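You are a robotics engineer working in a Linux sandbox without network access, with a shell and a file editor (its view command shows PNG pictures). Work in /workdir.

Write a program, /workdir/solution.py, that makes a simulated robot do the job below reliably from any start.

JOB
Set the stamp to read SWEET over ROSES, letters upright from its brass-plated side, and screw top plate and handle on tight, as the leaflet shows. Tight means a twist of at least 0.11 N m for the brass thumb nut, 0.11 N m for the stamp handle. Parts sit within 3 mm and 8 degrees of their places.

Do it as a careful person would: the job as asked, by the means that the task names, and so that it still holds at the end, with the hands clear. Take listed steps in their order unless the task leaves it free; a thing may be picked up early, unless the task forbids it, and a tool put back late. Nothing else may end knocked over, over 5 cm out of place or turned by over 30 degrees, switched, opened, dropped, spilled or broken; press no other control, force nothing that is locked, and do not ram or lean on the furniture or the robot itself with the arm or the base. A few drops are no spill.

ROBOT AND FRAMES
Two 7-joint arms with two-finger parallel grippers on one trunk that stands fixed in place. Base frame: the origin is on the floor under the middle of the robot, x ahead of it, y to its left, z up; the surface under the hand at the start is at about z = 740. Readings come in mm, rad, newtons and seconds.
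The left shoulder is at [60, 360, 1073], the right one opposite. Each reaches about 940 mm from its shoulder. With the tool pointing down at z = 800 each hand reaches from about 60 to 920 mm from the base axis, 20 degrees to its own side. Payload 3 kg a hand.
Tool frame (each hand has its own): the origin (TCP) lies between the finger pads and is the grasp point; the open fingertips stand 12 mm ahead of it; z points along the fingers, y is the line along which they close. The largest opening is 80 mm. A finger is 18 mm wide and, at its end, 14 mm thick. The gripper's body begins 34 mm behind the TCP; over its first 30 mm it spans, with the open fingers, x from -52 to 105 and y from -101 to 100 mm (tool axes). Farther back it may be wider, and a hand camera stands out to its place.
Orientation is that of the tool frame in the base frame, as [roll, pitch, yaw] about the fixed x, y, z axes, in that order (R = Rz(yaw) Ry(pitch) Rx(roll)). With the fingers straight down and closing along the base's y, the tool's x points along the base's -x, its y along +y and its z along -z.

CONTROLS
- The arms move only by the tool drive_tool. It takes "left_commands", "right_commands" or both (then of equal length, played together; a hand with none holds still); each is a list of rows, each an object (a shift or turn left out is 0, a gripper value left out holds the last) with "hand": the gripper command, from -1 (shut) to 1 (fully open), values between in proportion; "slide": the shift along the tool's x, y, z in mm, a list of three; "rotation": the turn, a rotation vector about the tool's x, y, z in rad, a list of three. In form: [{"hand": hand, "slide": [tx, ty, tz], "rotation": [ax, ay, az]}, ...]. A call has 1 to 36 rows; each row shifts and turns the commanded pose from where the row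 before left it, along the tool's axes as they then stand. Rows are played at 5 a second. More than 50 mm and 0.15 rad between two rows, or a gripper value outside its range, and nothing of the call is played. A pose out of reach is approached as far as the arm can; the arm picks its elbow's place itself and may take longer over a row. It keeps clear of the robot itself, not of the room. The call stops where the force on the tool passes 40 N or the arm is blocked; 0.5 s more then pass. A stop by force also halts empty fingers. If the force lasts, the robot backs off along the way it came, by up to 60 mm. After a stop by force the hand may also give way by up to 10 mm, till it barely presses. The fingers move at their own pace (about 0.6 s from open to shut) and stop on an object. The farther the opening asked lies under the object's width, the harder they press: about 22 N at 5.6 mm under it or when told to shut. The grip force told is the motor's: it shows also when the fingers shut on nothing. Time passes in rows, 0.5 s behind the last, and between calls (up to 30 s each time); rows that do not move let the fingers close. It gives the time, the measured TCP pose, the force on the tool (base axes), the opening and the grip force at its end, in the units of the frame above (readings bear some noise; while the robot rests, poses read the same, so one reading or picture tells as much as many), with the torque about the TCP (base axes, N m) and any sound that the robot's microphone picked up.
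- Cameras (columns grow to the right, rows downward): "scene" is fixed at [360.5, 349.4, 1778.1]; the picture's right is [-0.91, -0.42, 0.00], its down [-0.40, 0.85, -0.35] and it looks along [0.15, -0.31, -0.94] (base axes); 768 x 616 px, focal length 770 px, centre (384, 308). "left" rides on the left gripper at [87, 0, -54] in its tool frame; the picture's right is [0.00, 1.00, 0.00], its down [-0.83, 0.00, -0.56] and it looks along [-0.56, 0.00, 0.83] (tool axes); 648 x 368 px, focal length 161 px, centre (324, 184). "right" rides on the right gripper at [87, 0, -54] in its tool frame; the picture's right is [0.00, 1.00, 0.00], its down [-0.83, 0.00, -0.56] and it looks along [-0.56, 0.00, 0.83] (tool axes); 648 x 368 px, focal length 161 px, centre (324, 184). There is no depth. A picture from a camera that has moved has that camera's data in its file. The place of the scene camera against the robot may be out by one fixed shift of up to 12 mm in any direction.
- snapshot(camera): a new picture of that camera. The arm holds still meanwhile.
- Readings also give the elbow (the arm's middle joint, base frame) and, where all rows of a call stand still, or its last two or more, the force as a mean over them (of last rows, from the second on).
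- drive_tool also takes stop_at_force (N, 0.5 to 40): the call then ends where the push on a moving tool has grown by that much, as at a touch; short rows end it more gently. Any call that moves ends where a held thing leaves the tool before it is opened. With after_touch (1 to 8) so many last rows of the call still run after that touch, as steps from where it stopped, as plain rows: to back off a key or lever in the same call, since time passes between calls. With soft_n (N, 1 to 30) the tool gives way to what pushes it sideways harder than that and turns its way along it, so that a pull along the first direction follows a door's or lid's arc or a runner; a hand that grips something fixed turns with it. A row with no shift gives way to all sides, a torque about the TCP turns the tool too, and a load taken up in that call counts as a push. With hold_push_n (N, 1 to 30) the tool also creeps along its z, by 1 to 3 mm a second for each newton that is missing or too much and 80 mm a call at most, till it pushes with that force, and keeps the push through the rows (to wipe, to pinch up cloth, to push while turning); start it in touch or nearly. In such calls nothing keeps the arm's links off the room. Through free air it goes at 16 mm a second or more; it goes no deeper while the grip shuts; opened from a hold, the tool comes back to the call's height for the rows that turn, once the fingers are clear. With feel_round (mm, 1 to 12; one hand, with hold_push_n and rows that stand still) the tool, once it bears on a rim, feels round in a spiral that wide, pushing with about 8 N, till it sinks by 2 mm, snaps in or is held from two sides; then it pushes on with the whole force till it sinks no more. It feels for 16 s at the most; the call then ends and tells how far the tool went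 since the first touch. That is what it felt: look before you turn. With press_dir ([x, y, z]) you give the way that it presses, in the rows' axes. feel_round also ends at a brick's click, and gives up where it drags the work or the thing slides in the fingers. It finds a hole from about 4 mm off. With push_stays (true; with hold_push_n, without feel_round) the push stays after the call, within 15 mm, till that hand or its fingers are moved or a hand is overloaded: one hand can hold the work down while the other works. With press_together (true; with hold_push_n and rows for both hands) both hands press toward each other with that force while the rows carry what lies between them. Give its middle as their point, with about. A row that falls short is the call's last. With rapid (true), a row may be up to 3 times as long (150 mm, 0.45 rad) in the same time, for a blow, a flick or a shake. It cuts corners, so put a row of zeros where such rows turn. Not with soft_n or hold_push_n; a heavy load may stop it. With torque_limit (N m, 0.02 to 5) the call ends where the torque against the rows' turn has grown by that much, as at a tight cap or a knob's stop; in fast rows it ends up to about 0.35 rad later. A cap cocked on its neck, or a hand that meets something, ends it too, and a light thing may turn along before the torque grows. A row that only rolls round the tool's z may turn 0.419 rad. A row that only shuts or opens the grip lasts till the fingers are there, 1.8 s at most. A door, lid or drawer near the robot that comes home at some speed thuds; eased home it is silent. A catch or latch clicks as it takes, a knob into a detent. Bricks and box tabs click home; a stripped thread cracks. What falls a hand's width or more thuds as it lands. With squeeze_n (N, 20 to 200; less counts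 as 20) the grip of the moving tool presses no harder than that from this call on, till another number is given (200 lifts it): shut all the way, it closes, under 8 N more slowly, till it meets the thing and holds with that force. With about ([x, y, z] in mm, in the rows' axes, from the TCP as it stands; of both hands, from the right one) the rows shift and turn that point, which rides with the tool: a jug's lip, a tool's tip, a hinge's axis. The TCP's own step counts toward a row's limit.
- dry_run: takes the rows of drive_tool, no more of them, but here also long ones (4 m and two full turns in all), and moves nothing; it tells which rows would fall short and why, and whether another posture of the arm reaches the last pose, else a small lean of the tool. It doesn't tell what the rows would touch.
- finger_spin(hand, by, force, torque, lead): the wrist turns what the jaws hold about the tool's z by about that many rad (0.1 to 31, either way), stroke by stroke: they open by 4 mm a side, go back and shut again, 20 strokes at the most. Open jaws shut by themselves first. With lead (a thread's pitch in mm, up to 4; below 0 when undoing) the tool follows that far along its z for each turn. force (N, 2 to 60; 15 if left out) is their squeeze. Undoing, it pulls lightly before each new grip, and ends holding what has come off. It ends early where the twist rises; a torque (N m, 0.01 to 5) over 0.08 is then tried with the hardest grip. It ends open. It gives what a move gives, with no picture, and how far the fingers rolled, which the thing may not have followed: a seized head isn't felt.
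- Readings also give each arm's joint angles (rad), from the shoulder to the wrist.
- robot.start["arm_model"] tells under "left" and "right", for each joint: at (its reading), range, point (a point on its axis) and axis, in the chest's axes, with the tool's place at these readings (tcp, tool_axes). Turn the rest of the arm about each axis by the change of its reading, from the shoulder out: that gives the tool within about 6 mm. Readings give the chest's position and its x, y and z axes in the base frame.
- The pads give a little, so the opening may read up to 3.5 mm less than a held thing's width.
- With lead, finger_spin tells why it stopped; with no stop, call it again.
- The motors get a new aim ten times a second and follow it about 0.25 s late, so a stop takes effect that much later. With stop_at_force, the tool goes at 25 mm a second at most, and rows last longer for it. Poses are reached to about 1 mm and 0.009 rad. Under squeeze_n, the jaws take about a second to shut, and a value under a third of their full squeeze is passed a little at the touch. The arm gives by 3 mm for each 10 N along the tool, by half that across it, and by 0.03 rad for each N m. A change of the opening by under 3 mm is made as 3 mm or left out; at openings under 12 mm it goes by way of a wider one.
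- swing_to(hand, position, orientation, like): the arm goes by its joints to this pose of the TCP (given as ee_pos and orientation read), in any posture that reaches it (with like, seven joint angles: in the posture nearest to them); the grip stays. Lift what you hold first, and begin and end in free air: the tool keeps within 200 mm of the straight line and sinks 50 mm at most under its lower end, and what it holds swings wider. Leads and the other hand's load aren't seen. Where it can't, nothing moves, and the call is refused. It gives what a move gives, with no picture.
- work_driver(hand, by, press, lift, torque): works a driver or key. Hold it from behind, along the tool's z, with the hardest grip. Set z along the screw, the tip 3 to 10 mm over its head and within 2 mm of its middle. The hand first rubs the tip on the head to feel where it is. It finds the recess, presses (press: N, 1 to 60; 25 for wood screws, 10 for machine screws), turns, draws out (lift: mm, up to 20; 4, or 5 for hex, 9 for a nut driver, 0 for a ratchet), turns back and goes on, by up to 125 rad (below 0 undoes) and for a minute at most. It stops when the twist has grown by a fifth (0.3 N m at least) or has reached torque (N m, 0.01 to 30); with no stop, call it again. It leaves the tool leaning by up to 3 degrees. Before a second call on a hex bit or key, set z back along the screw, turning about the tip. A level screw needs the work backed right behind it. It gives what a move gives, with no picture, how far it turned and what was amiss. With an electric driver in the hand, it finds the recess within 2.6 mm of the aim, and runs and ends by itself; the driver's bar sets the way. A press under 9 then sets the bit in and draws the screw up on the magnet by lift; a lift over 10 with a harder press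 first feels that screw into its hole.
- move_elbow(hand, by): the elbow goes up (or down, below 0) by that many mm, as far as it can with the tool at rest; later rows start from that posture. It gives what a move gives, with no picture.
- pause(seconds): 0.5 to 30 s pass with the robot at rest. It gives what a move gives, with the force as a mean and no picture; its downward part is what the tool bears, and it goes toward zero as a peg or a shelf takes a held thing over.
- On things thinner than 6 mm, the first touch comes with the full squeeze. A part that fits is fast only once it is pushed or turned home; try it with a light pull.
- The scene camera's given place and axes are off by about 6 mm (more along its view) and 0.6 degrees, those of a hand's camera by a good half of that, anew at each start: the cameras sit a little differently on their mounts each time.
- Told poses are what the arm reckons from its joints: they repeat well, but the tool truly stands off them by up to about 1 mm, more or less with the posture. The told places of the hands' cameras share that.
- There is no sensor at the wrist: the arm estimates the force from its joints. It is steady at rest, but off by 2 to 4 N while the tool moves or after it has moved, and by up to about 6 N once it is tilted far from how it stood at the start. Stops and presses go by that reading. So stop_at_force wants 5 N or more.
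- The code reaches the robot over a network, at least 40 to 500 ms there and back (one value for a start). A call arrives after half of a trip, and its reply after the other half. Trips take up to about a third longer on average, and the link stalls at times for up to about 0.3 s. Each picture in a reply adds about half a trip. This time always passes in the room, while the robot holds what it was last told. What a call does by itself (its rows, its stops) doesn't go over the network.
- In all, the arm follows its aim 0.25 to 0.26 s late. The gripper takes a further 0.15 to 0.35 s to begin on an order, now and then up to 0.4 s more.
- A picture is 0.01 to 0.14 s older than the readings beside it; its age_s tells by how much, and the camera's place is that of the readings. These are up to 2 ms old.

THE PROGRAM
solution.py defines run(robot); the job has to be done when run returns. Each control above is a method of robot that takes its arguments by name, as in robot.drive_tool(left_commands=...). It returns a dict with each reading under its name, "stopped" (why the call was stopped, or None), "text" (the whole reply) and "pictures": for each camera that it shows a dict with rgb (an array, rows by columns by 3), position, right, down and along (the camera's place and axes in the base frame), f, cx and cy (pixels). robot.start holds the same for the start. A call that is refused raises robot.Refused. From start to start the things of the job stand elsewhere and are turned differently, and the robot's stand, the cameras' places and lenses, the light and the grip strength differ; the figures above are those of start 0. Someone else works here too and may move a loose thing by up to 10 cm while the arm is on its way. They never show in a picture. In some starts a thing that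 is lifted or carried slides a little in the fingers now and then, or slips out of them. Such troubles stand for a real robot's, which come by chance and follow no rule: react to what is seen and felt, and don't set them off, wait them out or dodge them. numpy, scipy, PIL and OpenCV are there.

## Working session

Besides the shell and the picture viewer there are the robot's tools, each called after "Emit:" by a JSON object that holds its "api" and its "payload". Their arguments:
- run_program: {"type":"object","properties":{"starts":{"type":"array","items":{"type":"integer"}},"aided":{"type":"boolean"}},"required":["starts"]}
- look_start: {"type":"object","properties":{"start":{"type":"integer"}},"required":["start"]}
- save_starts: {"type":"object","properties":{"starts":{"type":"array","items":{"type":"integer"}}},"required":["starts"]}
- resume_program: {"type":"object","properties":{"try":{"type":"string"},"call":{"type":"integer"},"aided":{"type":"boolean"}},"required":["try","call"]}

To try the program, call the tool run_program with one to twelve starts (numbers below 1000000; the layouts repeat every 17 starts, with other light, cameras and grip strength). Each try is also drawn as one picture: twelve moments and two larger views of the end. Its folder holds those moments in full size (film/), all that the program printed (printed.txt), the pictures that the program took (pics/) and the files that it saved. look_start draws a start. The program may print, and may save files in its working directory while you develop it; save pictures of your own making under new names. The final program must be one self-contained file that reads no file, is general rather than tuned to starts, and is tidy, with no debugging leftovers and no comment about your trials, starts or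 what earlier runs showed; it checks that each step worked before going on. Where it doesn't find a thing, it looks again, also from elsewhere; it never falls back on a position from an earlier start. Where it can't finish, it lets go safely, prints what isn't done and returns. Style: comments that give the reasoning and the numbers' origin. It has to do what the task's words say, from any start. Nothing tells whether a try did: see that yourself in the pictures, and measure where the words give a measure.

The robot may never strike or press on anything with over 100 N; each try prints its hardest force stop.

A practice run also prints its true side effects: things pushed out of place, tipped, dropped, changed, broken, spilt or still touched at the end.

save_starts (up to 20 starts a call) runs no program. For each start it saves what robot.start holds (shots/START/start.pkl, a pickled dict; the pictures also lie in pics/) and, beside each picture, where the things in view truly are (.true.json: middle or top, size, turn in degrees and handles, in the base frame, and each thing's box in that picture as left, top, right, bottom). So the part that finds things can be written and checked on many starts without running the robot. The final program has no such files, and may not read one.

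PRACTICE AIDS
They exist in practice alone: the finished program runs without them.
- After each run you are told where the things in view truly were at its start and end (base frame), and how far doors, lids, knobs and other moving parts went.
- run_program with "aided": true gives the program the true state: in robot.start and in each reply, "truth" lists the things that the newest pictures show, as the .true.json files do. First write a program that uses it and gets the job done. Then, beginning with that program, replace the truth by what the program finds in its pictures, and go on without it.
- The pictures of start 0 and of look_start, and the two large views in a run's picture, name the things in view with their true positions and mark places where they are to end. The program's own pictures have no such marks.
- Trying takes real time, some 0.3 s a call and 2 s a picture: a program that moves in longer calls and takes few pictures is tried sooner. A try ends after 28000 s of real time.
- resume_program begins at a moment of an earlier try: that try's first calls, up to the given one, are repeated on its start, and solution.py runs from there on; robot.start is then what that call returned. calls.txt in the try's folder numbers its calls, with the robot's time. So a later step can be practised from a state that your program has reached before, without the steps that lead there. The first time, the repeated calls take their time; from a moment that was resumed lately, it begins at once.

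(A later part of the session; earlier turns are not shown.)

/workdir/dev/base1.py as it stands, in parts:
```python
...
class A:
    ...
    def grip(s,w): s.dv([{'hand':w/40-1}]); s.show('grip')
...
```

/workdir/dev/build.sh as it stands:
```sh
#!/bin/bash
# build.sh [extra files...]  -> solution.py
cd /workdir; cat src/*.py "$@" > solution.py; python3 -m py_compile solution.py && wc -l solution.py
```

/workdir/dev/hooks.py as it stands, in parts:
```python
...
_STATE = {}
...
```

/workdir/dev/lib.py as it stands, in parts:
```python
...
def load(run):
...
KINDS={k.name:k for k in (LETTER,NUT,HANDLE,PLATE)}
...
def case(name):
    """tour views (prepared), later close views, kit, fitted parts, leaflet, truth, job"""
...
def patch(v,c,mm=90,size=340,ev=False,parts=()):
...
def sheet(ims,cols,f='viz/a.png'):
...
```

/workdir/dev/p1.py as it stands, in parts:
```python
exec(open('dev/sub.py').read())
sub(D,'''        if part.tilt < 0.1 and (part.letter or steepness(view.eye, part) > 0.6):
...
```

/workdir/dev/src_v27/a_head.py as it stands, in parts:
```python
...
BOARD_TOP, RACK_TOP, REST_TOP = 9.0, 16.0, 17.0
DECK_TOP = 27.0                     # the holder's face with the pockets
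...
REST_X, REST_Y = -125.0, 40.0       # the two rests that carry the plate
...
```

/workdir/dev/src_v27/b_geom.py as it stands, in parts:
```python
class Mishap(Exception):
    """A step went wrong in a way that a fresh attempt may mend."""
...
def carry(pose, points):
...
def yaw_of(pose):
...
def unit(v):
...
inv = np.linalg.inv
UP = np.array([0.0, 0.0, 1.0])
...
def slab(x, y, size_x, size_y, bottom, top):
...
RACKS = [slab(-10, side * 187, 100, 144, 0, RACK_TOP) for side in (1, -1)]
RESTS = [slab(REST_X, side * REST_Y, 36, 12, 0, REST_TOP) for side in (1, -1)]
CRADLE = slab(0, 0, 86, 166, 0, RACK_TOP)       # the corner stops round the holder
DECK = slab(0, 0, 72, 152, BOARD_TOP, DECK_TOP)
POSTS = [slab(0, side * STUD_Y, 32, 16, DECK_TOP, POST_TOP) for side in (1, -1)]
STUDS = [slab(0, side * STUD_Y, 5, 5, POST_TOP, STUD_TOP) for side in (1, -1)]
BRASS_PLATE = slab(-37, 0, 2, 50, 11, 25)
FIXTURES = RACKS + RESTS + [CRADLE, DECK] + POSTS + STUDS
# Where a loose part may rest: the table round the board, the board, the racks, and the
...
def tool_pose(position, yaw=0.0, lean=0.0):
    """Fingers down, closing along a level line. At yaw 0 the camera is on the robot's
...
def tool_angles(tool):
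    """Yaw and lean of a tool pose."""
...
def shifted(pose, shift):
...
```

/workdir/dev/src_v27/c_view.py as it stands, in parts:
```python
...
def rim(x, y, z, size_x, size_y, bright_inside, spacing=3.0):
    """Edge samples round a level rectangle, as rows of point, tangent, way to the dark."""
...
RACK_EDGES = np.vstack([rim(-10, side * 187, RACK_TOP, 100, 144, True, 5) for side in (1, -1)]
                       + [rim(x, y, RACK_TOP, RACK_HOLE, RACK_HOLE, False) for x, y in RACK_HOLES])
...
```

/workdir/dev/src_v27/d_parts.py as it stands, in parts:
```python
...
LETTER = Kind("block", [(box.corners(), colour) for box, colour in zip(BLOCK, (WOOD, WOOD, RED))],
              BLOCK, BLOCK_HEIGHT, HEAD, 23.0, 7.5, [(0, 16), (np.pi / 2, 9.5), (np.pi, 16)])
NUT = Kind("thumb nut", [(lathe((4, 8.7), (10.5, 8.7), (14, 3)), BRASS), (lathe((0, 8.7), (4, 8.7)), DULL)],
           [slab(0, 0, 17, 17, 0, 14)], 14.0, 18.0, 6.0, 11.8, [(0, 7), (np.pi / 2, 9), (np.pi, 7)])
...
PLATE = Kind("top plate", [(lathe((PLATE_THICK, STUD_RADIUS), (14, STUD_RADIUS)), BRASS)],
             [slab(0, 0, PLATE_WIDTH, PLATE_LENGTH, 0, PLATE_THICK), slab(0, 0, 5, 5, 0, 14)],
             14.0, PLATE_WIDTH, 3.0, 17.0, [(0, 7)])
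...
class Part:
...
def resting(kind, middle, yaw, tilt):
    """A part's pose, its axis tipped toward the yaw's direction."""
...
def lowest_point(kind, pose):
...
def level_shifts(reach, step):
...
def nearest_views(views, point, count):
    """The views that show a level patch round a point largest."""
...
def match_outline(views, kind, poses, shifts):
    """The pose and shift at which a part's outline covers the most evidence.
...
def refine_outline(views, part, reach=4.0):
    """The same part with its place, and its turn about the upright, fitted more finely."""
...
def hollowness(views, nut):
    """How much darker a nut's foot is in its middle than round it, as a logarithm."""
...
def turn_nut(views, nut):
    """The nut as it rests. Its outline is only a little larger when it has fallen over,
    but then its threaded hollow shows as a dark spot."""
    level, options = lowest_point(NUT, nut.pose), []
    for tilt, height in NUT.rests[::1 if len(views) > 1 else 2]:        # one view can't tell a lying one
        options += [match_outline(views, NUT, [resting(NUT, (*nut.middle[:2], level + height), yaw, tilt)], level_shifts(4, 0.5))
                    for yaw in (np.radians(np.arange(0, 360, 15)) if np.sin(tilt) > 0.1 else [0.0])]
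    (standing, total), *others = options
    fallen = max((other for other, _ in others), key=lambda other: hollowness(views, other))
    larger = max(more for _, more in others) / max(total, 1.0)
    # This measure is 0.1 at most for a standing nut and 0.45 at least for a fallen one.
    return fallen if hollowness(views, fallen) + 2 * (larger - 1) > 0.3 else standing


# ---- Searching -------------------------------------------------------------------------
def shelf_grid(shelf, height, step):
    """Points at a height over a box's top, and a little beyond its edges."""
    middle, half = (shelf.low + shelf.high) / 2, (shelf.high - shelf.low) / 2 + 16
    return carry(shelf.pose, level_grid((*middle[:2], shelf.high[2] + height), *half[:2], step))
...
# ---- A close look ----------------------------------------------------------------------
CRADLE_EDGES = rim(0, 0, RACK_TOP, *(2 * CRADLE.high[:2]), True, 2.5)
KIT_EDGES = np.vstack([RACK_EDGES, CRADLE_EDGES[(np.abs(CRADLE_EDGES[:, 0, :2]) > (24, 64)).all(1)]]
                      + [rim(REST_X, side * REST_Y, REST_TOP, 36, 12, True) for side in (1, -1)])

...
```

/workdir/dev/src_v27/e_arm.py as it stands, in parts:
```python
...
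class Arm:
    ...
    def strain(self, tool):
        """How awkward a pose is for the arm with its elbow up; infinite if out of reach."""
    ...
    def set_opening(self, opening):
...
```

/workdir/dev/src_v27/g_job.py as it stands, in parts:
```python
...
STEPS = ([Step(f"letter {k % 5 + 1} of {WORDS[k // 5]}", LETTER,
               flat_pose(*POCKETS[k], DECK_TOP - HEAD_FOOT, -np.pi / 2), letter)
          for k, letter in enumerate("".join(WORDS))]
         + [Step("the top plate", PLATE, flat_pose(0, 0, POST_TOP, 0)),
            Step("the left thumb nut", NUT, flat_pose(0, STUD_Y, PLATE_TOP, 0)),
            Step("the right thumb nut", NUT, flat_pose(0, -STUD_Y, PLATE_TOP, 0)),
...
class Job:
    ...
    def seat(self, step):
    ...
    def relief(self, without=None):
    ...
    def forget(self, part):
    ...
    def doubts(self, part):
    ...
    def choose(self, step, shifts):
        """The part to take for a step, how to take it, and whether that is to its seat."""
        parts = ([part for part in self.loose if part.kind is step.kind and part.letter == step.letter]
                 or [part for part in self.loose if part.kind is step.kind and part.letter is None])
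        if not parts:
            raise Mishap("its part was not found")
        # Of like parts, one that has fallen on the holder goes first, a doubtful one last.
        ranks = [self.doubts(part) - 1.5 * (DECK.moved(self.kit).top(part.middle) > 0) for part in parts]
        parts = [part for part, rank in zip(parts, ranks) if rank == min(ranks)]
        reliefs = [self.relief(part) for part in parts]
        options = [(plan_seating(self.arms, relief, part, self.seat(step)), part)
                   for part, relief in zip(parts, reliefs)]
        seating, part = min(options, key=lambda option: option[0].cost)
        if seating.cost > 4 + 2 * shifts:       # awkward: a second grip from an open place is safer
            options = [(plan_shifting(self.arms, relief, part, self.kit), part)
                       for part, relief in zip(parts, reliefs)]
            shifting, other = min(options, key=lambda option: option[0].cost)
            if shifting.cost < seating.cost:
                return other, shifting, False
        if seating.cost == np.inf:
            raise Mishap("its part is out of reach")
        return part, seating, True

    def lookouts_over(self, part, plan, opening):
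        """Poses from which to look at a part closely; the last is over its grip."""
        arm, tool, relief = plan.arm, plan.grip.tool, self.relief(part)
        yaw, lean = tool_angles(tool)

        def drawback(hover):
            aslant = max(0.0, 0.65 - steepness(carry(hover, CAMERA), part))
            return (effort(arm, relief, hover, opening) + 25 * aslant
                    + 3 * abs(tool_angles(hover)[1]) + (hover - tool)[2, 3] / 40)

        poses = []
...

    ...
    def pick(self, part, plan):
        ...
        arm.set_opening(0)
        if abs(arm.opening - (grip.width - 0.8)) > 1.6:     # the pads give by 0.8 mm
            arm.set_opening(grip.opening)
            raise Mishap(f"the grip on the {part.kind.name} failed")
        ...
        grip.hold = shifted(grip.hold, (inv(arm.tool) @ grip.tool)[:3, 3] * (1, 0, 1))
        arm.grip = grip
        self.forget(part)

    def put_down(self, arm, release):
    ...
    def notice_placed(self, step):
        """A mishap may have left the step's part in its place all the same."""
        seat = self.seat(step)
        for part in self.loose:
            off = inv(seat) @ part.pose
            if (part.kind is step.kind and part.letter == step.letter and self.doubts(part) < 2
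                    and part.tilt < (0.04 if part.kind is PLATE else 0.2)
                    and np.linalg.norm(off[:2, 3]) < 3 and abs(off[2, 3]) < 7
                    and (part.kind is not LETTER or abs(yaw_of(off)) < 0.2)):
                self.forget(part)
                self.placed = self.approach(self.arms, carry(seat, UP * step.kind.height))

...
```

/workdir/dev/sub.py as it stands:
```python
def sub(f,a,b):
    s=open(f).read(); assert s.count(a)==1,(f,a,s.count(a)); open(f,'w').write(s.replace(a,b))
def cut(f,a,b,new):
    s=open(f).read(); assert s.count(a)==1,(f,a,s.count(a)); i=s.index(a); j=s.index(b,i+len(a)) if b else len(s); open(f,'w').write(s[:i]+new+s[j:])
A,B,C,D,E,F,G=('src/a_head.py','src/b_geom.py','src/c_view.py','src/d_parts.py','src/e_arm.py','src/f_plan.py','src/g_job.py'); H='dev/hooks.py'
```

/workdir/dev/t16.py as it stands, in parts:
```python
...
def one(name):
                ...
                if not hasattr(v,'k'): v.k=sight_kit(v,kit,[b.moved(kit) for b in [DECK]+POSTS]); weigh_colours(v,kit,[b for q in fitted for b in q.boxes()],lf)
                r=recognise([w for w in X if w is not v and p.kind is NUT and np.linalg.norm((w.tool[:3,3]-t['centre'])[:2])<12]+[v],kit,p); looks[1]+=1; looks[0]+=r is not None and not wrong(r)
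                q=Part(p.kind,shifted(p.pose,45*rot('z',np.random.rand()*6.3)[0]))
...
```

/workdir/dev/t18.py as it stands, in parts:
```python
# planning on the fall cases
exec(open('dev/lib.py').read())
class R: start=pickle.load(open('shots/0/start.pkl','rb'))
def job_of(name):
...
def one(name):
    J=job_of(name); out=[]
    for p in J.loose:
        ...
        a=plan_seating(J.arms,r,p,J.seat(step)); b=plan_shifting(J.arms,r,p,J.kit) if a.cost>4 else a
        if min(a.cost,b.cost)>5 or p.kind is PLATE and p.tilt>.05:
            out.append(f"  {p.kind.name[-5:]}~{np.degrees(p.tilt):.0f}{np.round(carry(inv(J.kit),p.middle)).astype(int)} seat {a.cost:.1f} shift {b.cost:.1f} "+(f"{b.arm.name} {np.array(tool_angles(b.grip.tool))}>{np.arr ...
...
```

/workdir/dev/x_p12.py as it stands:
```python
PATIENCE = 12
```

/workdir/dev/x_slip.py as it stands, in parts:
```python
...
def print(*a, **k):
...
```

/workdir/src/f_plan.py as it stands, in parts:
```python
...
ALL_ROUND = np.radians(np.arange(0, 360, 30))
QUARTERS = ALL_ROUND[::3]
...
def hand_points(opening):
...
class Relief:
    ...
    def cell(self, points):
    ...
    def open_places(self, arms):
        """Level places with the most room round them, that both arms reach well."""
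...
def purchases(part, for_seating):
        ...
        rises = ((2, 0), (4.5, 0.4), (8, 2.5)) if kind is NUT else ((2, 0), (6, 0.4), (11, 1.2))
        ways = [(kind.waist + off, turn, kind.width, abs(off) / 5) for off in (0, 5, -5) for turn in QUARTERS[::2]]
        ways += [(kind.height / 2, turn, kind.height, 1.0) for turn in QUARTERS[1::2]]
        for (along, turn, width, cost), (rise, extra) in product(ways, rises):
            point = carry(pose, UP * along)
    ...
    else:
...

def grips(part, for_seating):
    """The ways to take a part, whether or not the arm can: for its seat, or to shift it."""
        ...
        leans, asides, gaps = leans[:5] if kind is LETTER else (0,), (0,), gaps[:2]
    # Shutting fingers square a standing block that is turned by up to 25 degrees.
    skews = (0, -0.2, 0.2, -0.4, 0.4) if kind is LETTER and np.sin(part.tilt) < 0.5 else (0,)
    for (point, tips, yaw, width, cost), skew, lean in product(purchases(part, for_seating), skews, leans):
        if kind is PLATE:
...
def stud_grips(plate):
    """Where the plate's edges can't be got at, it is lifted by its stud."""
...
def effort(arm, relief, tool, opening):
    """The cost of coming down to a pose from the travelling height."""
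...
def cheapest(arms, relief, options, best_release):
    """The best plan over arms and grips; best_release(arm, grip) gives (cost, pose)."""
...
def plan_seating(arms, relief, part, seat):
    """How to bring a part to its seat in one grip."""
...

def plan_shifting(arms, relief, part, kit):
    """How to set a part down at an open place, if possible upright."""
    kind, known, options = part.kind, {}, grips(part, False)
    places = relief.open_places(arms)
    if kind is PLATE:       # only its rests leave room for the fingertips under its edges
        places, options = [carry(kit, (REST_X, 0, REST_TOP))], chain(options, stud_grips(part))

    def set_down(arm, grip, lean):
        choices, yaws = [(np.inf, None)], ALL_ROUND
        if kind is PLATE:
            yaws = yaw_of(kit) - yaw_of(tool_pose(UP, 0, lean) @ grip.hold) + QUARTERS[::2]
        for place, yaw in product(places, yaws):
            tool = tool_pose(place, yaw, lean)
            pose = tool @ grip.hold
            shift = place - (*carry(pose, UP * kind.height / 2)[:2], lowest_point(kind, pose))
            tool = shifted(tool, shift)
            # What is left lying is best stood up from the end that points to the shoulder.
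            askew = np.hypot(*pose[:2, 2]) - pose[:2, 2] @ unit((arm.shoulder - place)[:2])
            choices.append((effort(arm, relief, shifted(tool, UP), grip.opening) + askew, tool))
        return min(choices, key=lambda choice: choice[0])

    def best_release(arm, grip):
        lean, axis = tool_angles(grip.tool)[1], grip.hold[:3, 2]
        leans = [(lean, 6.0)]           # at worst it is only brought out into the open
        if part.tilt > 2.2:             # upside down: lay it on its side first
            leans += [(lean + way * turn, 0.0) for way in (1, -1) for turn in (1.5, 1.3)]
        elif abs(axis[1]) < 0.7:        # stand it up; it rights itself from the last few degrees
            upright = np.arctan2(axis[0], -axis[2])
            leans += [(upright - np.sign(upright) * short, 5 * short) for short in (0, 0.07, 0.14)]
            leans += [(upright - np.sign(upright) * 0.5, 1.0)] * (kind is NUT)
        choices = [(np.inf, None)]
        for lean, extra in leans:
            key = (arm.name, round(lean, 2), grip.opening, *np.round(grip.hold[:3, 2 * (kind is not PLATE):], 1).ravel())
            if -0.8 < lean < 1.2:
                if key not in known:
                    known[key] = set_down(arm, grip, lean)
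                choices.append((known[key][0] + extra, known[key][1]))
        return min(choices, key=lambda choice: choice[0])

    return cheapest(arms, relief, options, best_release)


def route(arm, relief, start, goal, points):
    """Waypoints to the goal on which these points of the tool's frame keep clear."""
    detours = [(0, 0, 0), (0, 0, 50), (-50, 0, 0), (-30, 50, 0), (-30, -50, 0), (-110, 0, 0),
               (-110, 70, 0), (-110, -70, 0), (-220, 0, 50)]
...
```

```bash
cd /workdir && export OMP_NUM_THREADS=1 OPENBLAS_NUM_THREADS=1 && cat > /tmp/e.py <<'E'
exec(open('dev/sub.py').read())
sub(B,"CRADLE = slab(0, 0, 86, 166, 0, RACK_TOP)       # the corner stops round the holder\n","STOPS = [slab(x, y, 20, 20, 0, RACK_TOP) for x, y in product((33, -33), (73, -73))]     # round the holder\n")
sub(B,"DECK = slab(0, 0, 72, 152, BOARD_TOP, DECK_TOP)","DECK = slab(0, 0, 72, 152, BOARD_TOP, DECK_TOP)")
sub(B,"FIXTURES = RACKS + RESTS + [CRADLE, DECK] + POSTS + STUDS","FIXTURES = RACKS + RESTS + STOPS + [DECK, BRASS_PLATE] + POSTS + STUDS")
cut(D,"CRADLE_EDGES = rim(","                      + [rim(REST_X",'''STOP_EDGES = rim(0, 0, RACK_TOP, 86, 166, True, 2.5)        # of which the corners are there
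KIT_EDGES = np.vstack([RACK_EDGES, STOP_EDGES[(np.abs(STOP_EDGES[:, 0, :2]) > (24, 64)).all(1)]]
''')
cut(G,"            off = inv(seat) @ part.pose\n","                self.forget(part)\n                self.placed",'''            off = inv(seat) @ part.pose
            # Right over a stud, a nut or the handle can only be on it, however it looks.
            limit = {LETTER.name: 0.2, PLATE.name: 0.04}.get(step.kind.name, np.inf)
            if (part.kind is step.kind and part.letter == step.letter and self.doubts(part) < 2
                    and part.tilt < limit and np.linalg.norm((part.middle - middle) / (4, 4, 10)) < 1
                    and (part.kind is not LETTER or abs(yaw_of(off)) < 0.2)):
''')
sub(G,'''        seat = self.seat(step)
        for part in self.loose:
            off''','''        seat = self.seat(step)
        middle = Part(step.kind, seat).middle
        for part in self.loose:
            off''')
E
python3 /tmp/e.py; sed -i 's/\]+\[v\],kit,p)/]+[v],None,p)/' dev/t16.py; time python3 dev/t18.py 028_start72_643 028_start74_986 028_start81_887 023_start78_445;  time python3 dev/t16.py
```

```text
028_start74_986 [773. 140.] 3 
028_start81_887 [672.  91.] 3 
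  b nut~90[-42   1  18] seat inf shift inf  3s
028_start72_643 [672. -60.] 2 
  b nut~0[97 70  7] seat inf shift 8.9 left [-2.62  0.4 ]>[-1.05  0.4 ] w18.0 5s
023_start78_445 [672. -60.] 10 
  block~90[ 64 -29  18] seat inf shift 12.9 right [2.47 0.4 ]>[2.09 0.4 ] w32.0 4s
## 026_start88_9999 29s right 10/10 looks 30/31 ghosts [0.07 0.11 0.12] MISSED 
 andle~70[ -6 -98 24]: andle~79 s0.79 e2.3 | e5.0/0.86! e2.8/0.95 e2.7/0.97
## 026_start86_9999 31s right 12/12 looks 34/35 ghosts [0.13 0.19 0.24] MISSED 
 block~90[-3 96 18]: block~90 s0.52 e0.8 | e0.9/0.53 e0.7/0.56 e1.4/0.55 None
## 026_start92_9999 51s right 10/10 looks 33/33 ghosts [0.02 0.04 0.16] MISSED 
## 026_start89_9999 58s right 12/12 looks 38/40 ghosts [0.02 0.03 0.04] MISSED 
 block~90[ 23 253 25]: block~90 s0.57 e0.7 | None e1.8/0.49 e1.9/0.67
 block~72[-5 98 20]: block~73 s0.58 e0.5 | None e1.3/0.71 e1.7/0.62 e1.3/0.63
## 026_start97_9999 41s right 13/13 looks 42/42 ghosts [0.04 0.06 0.24] MISSED 
## 026_start94_9999 56s right 11/11 looks 36/37 ghosts [0.09 0.1  0.11] MISSED 
 block~78[ 18 -94 21]: block~75 s0.60 e0.5 | e0.6/0.35 None e0.5/0.70 e0.5/0.52
## 023_start78_532 50s right 9/9 looks 0/0 ghosts [0] MISSED 
## 023_start74_530 61s right 5/5 looks 2/2 ghosts [-0.44  0.  ] MISSED 
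real	1m18.105s
user	2m22.828s
sys	0m1.370s

real	3m48.171s
user	6m6.331s
sys	0m4.332s
```

```bash
cd /workdir && export OMP_NUM_THREADS=1 OPENBLAS_NUM_THREADS=1 && cat > /tmp/e.py <<'E'
exec(open('dev/sub.py').read())
sub(F,"        ways = [(kind.waist + off, turn, kind.width, abs(off) / 5) for off in (0, 5, -5) for turn in QUARTERS[::2]]\n","        ways = [(kind.waist, turn, kind.width, 0.0) for turn in QUARTERS[::2]]\n")
E
python3 /tmp/e.py; cat > /tmp/p.py <<'E'
exec(open('dev/t18.py').read().split('def one')[0])
J=job_of('028_start81_887'); p=[p for p in J.loose if p.kind is NUT and p.tilt>1][0]; J.done=STEPS[:12]; r=J.relief(p)
print(p.pose, [(q.kind.name,carry(inv(J.kit),q.middle)) for q in J.loose])
rows=[]
for g in grips(p,False):
    pts=carry(g.tool,hand_points(g.opening)); pen=r.heights[r.cell(pts)]+1-pts[:,2]; i=pen.argmax()
    rows.append((pen[i],min(a.strain(g.tool) for a in J.arms),tool_angles(g.tool),carry(inv(J.kit),pts[i]),hand_points(g.opening)[i],g.cost))
for x in sorted(rows,key=lambda x:x[0]+(x[1]==np.inf)*99)[:6]: print(*[np.round(v,1) for v in x])
E
python3 /tmp/p.py
```

```text
[[ -0.    -0.87  -0.5  633.67]
 [  0.    -0.5    0.87  85.38]
 [ -1.     0.     0.   758.  ]
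 [  0.     0.     0.     1.  ]] [('handle', array([ -52.88, -284.52,   23.  ])), ('thumb nut', array([-59.51,  85.93,  16.  ])), ('thumb nut', array([-41.89,   0.81,  18.  ]))]
19.9 1.0 [-2.6  1. ] [-28.2 -18.4  30.1] [ 6.  23.5 12. ] 8.3
20.7 1.0 [-2.6  0.9] [-28.1 -18.4  29.3] [ 6.  23.5 12. ] 8.2
21.4 1.0 [-2.6  0.8] [-28.  -18.3  28.6] [ 6.  23.5 12. ] 8.2
22.5 1.0 [-2.6  1. ] [-28.3 -21.4  27.5] [ 3. 26. 12.] 7.0
23.0 0.8 [-2.6  0.7] [-28.  -18.3  27. ] [ 6.  23.5 12. ] 8.1
23.1 1.0 [-2.6  0.9] [-28.4 -21.4  26.9] [ 3. 26. 12.] 6.9
```

```bash
cd /workdir && export OMP_NUM_THREADS=1 OPENBLAS_NUM_THREADS=1 && cat > /tmp/e.py <<'E'
exec(open('dev/sub.py').read())
sub(F,"        ways += [(kind.height / 2, turn, kind.height, 1.0) for turn in QUARTERS[1::2]]\n","        ways += [(kind.height / 2, turn, kind.height, 1.0) for turn in QUARTERS[1::2] if kind is not NUT]\n")
cut(F,"    # Shutting fingers square","    for (point, tips, yaw, width, cost), skew",'''    # Shutting fingers square a standing block that is turned by up to 25 degrees, and a
    # lying nut is about as wide whichever way it is taken.
    lying = np.sin(part.tilt) > 0.5
    most = 0.4 if kind is LETTER and not lying else 1.4 if kind is NUT and lying else 0
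    skews = np.arange(-most, most + 0.1, 0.2)
''')
cut(G,"        if abs(arm.opening - (grip.width - 0.8))","            arm.set_opening(grip.opening)",'''        width = arm.opening + 0.8       # the pads give by so much
        if abs(width - grip.width) > (4.8 if part.kind is NUT and part.tilt > 0.5 else 1.6):
''')
sub(G,"        arm.grip = grip\n        self.forget(part)","        grip.width, arm.grip = width, grip\n        self.forget(part)")
cut(D,"    fallen = max((other for other","\n\n\n# ---- Searching",'''    signs = [hollowness(views, other) + 2 * (more / max(total, 1.0) - 1) for other, more in others]
    # This measure is 0.1 at most for a standing nut and 0.45 at least for a fallen one.
    return others[np.argmax(signs)][0] if max(signs) > 0.3 else standing''')
E
python3 /tmp/e.py; grep -n "grip.width" src/*.py; rm dev/cases/028*.loose; python3 /tmp/p.py | head -8; python3 dev/t16.py 026_start88_9999 026_start92_9999 026_start97_9999 026_start94_9999
```

```text
src/e_arm.py:103:        if self.grip and abs(self.opening - self.grip.width) > 3.5:
src/f_plan.py:179:            cost += relief.cramp(carry(grip.tool, hand_points(grip.width))) / 2
src/f_plan.py:199:            options.append((effort(arm, relief, shifted(tool, 24 * UP), grip.width) + arm.strain(tool), tool))
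src/g_job.py:300:        if abs(width - grip.width) > (4.8 if part.kind is NUT and part.tilt > 0.5 else 1.6):
src/g_job.py:305:        grip.width, arm.grip = width, grip
src/g_job.py:393:        arm.let_go(arm.grip.width + 12)
## 026_start88_9999 60s right 10/10 looks 30/31 ghosts [0.08 0.09 0.1 ] MISSED 
 andle~70[ -6 -98 24]: andle~79 s0.79 e2.3 | e5.0/0.86! e2.8/0.95 e2.7/0.97
## 026_start92_9999 72s right 10/10 looks 33/33 ghosts [-0.13 -0.06  0.  ] MISSED 
## 026_start94_9999 53s right 11/11 looks 36/37 ghosts [0.07 0.08 0.11] MISSED 
 block~78[ 18 -94 21]: block~75 s0.60 e0.5 | e0.6/0.35 None e0.5/0.70 e0.5/0.52
## 026_start97_9999 67s right 13/13 looks 42/42 ghosts [0.03 0.13 0.16] MISSED Traceback (most recent call last):
  File "/tmp/p.py", line 2, in <module>
    J=job_of('028_start81_887'); p=[p for p in J.loose if p.kind is NUT and p.tilt>1][0]; J.done=STEPS[:12]; r=J.relief(p)
                                   ~~~~~~~~~~~~~~~~~~~~~~~~~~~~~~~~~~~~~~~~~~~~~~~~~~^^^
IndexError: list index out of range
```

```bash
cd /workdir && export OMP_NUM_THREADS=1 OPENBLAS_NUM_THREADS=1 && cat > /tmp/p2.py <<'E'
exec(open('dev/lib.py').read())
VV,X,kit,fitted,lf,T,j=case('028_start81_887'); c=np.array([627,92,758.])
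print(len(fitted),[(k,np.round(carry(inv(kit),Part(KINDS[k],p).middle)),round(Part(KINDS[k],p).tilt,1)) for k,p,l in pickle.load(open('dev/cases/028_start81_887.loose','rb'))])
print([ (t['centre'],t['tilt']) for t in T if 'nut' in t['name']])
V=nearest_views(VV,c,8)
nut=Part(NUT,resting(NUT,c-(0,0,2),0,0)); nut,_=refine_outline(V[:5],nut); print(nut.middle,nut.score)
level=lowest_point(NUT,nut.pose); st,total=match_outline(V,NUT,[nut.pose],level_shifts(4,.5))
for yaw in np.radians(np.arange(0,360,30)):
    o,m=match_outline(V,NUT,[resting(NUT,(*nut.middle[:2],level+9),yaw,np.pi/2)],level_shifts(4,.5)); print(round(np.degrees(yaw)),carry(inv(kit),o.middle),f'{m/total:.2f} {hollowness(V,o):.2f}')
sheet([patch(v,c,30,200,True,[nut]) for v in V],8)
E
python3 /tmp/p2.py
```

```text
11 [('handle', array([ -53., -285.,   23.]), np.float64(1.6)), ('thumb nut', array([-60.,  86.,  16.]), np.float64(0.0)), ('thumb nut', array([-41.,  -0.,  16.]), np.float64(0.0))]
[([613.0, 176.0, 756.0], 0), ([628.0, 90.0, 758.0], 91)]
[630.69  90.31 756.  ] 0.6671769511554668
0 [-40.87  -0.32  18.  ] 1.04 -0.21
30 [-40.87   0.18  18.  ] 0.99 -0.21
60 [-40.87   0.68  18.  ] 1.00 -0.29
90 [-41.37   0.68  18.  ] 1.02 -0.04
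120 [-42.37   0.68  18.  ] 1.02 -0.01
150 [-42.87   0.68  18.  ] 1.03 0.00
180 [-42.87  -0.32  18.  ] 1.14 0.00
210 [-42.87  -1.32  18.  ] 1.04 0.00
240 [-42.37  -1.32  18.  ] 1.01 -0.05
270 [-41.37  -1.82  18.  ] 1.01 -0.16
300 [-40.87  -1.32  18.  ] 1.00 -0.32
330 [-40.87  -0.82  18.  ] 0.99 -0.23
```

View /workdir/viz/a.png

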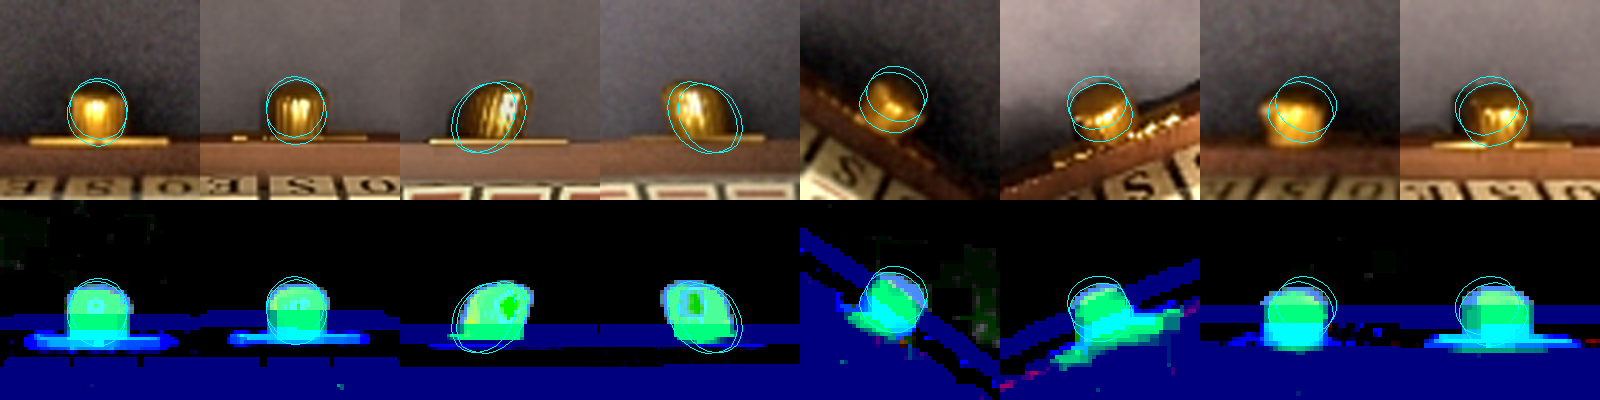

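```bash
cd /workdir && export OMP_NUM_THREADS=1 OPENBLAS_NUM_THREADS=1 && cat > /tmp/e.py <<'E'
exec(open('dev/sub.py').read())
sub(D,"0.1 at most for a standing nut and 0.45 at least for a fallen one.","0.1 at most for a standing nut and 0.28 at least for a fallen one.")
sub(D,"if max(signs) > 0.3 else standing","if max(signs) > 0.22 else standing")
E
python3 /tmp/e.py; rm dev/cases/028*.loose; sed -i 's/J=job_of(name); out=\[\]/J=job_of(name); out=[]; J.done=STEPS[:12] if "028" in name else J.done/; s/if min(a.cost,b.cost)>5 or/if "028" in name or min(a.cost,b.cost)>5 or/' dev/t18.py; time python3 dev/t18.py 028_start72_643 028_start74_986 028_start81_887 026_start{86,88,89,92,94,97}_9999
```

```text
028_start74_986 [773. 140.] 3 
  andle~90[-106 -116   23] seat inf shift 1.6 left [-3.1 -0.4]>[-0.52  1.1 ] w28.0 39s
  b nut~180[-33  92  16] seat inf shift 2.4 left [-1.57 -0.4 ]>[-0.52  0.9 ] w18.0 8s
  b nut~0[-88 176  16] seat 1.3 shift 1.3 left [-0.  0.]>[-1.05  0.  ] w18.0 0s
028_start72_643 [672. -60.] 2 
  andle~90[  63 -278   23] seat inf shift 2.9 right [ 0.2  -0.62]>[0.52 0.95] w28.0 50s
  b nut~0[97 70  7] seat inf shift 8.9 left [-2.62  0.4 ]>[-1.05  0.4 ] w18.0 17s
028_start81_887 [672.  91.] 3 
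  andle~90[ -53 -285   23] seat inf shift 1.3 right [ 1.84 -0.4 ]>[0.52 1.1 ] w28.0 13s
  b nut~0[-60  86  16] seat 2.6 shift 2.6 left [-1.05  0.  ]>[-1.05  0.  ] w18.0 0s
  b nut~90[-43   0  18] seat inf shift 8.5 right [3.14 0.93]>[ 3.14 -0.57] w18.0 43s
Still running in the background as job /tmp/bash_jobs.1000/368527c0130f (pid 8978).
```

```bash
kill -- -$(cat /tmp/bash_jobs.1000/368527c0130f/pid); cd /workdir && export OMP_NUM_THREADS=1 OPENBLAS_NUM_THREADS=1 && cat > /tmp/e.py <<'E'
exec(open('dev/sub.py').read())
cut(F,"def plan_shifting(","\n\ndef route(",'''def plan_shifting(arms, relief, part, kit):
    """How to set a part down at an open place, if possible upright."""
    kind, options = part.kind, grips(part, False)
    places, known = relief.open_places(arms), {}
    if kind is PLATE:       # only its rests leave room for the fingertips under its edges
        places, options = [carry(kit, (REST_X, 0, REST_TOP))], chain(options, stud_grips(part))

    def set_down(arm, grip, lean, place, yaw, spare=1.0):
        tool = tool_pose(place, yaw, lean)
        pose = tool @ grip.hold
        tool = shifted(tool, place - (*carry(pose, UP * kind.height / 2)[:2], lowest_point(kind, pose)))
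        # What is left lying is best stood up from the end that points to the shoulder.
        askew = np.hypot(*pose[:2, 2]) - pose[:2, 2] @ unit((arm.shoulder - place)[:2])
        return effort(arm, relief, shifted(tool, spare * UP), grip.opening) + askew, tool

    def best_spots(arm, grip, lean):
        """Places and yaws to set it down at. They are alike for like grips."""
        pose = tool_pose(UP, 0, lean) @ grip.hold
        if kind is PLATE:
            return product(places, yaw_of(kit) - yaw_of(pose) + QUARTERS[::2])
        key = (arm.name, round(lean, 1), *np.round(pose[:2, 2]))
        if key not in known:
            known[key] = sorted(product(places, ALL_ROUND), key=lambda spot: set_down(arm, grip, lean, *spot, 12)[0])
        return known[key][:3]

    def best_release(arm, grip):
        lean, axis = tool_angles(grip.tool)[1], grip.hold[:3, 2]
        leans = [(lean, 6.0)]           # at worst it is only brought out into the open
        if part.tilt > 2.2:             # upside down: lay it on its side first
            leans += [(lean + way * turn, 0.0) for way in (1, -1) for turn in (1.5, 1.3)]
        elif abs(axis[1]) < 0.7:        # stand it up; it rights itself from the last few degrees
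            upright = np.arctan2(axis[0], -axis[2])
            leans += [(upright - np.sign(upright) * short, 5 * short) for short in (0, 0.07, 0.14)]
            leans += [(upright - np.sign(upright) * 0.5, 1.0)] * (kind is NUT)
        choices = [(set_down(arm, grip, lean, *spot), extra) for lean, extra in leans if -0.8 < lean < 1.2
                   for spot in best_spots(arm, grip, lean)]
        return min(((cost + extra, tool) for (cost, tool), extra in choices),
                   key=lambda choice: choice[0], default=(np.inf, None))

    return cheapest(arms, relief, options, best_release)
''')
E
python3 /tmp/e.py; time python3 dev/t18.py 028_start72_643 028_start74_986 028_start81_887 026_start{86,88}_9999
```

```text
028_start74_986 [773. 140.] 3 
  andle~90[-106 -116   23] seat inf shift 1.6 left [-3.1 -0.4]>[-0.52  1.1 ] w28.0 6s
  b nut~180[-33  92  16] seat inf shift 2.4 left [-1.57 -0.4 ]>[-0.52  0.9 ] w18.0 4s
  b nut~0[-88 176  16] seat 1.3 shift 1.3 left [-0.  0.]>[-1.05  0.  ] w18.0 0s
028_start72_643 [672. -60.] 2 
  andle~90[  63 -278   23] seat inf shift 2.9 right [ 0.2  -0.62]>[0.52 0.95] w28.0 8s
  b nut~0[97 70  7] seat inf shift 8.9 left [-2.62  0.4 ]>[-1.05  0.4 ] w18.0 7s
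028_start81_887 [672.  91.] 3 
  andle~90[ -53 -285   23] seat inf shift 1.3 right [ 1.84 -0.4 ]>[0.52 1.1 ] w28.0 8s
  b nut~0[-60  86  16] seat 2.6 shift 2.6 left [-1.05  0.  ]>[-1.05  0.  ] w18.0 0s
  b nut~90[-43   0  18] seat inf shift 8.6 right [3.14 0.7 ]>[-2.62 -0.37] w18.0 27s
026_start86_9999 [672.  90.] 13 
  block~99[ 50 240  22] seat inf shift 8.2 left [-0.46  0.  ]>[2.62 0.  ] w19.0 8s
  block~90[ 95 161  10] seat inf shift 8.5 left [ 0.02 -0.12]>[-1.05 -0.12] w19.0 2s
  b nut~90[  54 -112   18] seat inf shift 7.8 left [-2.42  0.  ]>[-2.62  1.07] w18.0 32s
  b nut~180[ 99 118   7] seat inf shift 7.1 left [-0.   -0.24]>[-2.62  1.06] w18.0 9s
  block~90[-3 96 18] seat inf shift inf  2s
  block~90[  4 123  26] seat inf shift 8.7 left [-1.79  0.  ]>[-2.62  0.  ] w32.0 6s
026_start88_9999 [672.  40.] 11 
  block~99[ -48 -107   23] seat inf shift 12.8 left [-1.9  0. ]>[-1.05  0.  ] w19.0 13s
  block~98[ 21 105  22] seat inf shift 7.5 left [-1.58 -0.12]>[ 2.62 -0.12] w19.0 10s
  block~90[ 69 222  18] seat inf shift 7.9 left [-0.29  0.  ]>[-2.62  0.  ] w32.0 5s
  b nut~90[ -6 151  25] seat inf shift 5.3 right [ 1.36 -0.4 ]>[0.52 0.67] w18.0 13s
  block~90[96 50 10] seat inf shift 8.3 left [-0.32 -0.12]>[-1.05 -0.12] w19.0 3s
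real	2m11.314s
user	2m55.905s
sys	0m1.603s
```

```bash
cd /workdir && export OMP_NUM_THREADS=1 OPENBLAS_NUM_THREADS=1 && cat > /tmp/e.py <<'E'
exec(open('dev/sub.py').read())
cut(G,"        reliefs = [self.relief(part) for part in parts]\n","\n    def lookouts_over",'''        seating, part = min(((plan_seating(self.arms, self.relief(part), part, self.seat(step)), part)
                             for part in parts), key=lambda option: option[0].cost)
        if seating.cost < 4 + 2 * shifts:
            return part, seating, True
        # It is awkward: a second grip from an open place is safer. Failing that, make room.
        neighbours = [other for other in self.loose if other.kind is not PLATE
                      and 0 < np.linalg.norm(other.middle - part.middle) < 70]
        for others in (parts, neighbours):
            shifting, other = min(((plan_shifting(self.arms, self.relief(other), other, self.kit), other)
                                   for other in others), key=lambda option: option[0].cost, default=(seating, None))
            if shifting.cost < seating.cost:
                return other, shifting, False
            if seating.cost < np.inf:
                return part, seating, True
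        raise Mishap("its part is out of reach")
''')
E
python3 /tmp/e.py; time python3 dev/t13.py old drop | grep -v "BAD \[\] MISSED \[\]"
```

```text
Still running in the background as job /tmp/bash_jobs.1000/ee569ee95f75 (pid 9135).
```

```bash
cat /tmp/bash_jobs.1000/ee569ee95f75/std{out,err} | cut -c1-300
```

```text
011_start39 13 30s reads 12 real 0.75 false 0.61 BAD ['block~0[207 251  16] s0.67 (T block~0 e2)'] MISSED []
011_start43 13 37s reads 12 real 0.71 false 0.33 BAD [] MISSED ['andle~89[-139 -227   24]', 'andle~79[ -93 -203   23]']
019_start6 13 93s reads 14 real 0.82 false 0.35 BAD ['block~0[18 45 27] s0.34 (T block~0 e1)'] MISSED []
019_start15 11 107s reads 17 real 0.71 false 0.00 BAD ['block~0[-332  -46   16] s0.63 (T block~0 e0)'] MISSED []
019_start0 11 111s reads 12 real 0.89 false 0.00 BAD ['thumb nut~0[ -5 104  23] s0.70 (T b nut~180 e7)'] MISSED []
019_start2 13 52s reads 19 real 0.79 false 0.27 BAD ['thumb nut~90[-101  -41   18] s0.44 (T b nut~91 e6)'] MISSED []

real	11m39.622s
user	13m53.752s
sys	0m6.154s
```

```bash
cd /workdir && sed -i 's/^PATIENCE = 12/PATIENCE = 16/' dev/x_p12.py && cat >> dev/x_p12.py <<'E'
_work_choose = Job.choose
def _ch(j, s, n):
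    try:
        out = _work_choose(j, s, n); _STATE['stuck'] = 0; return out
    except Mishap:
        _STATE['stuck'] = _STATE.get('stuck', 0) + 1
        if _STATE['stuck'] >= 3: j.mishaps = 99
        raise
Job.choose = _ch
E
dev/build.sh dev/hooks.py dev/x_slip.py dev/x_p12.py
```

```text
2174 solution.py
```

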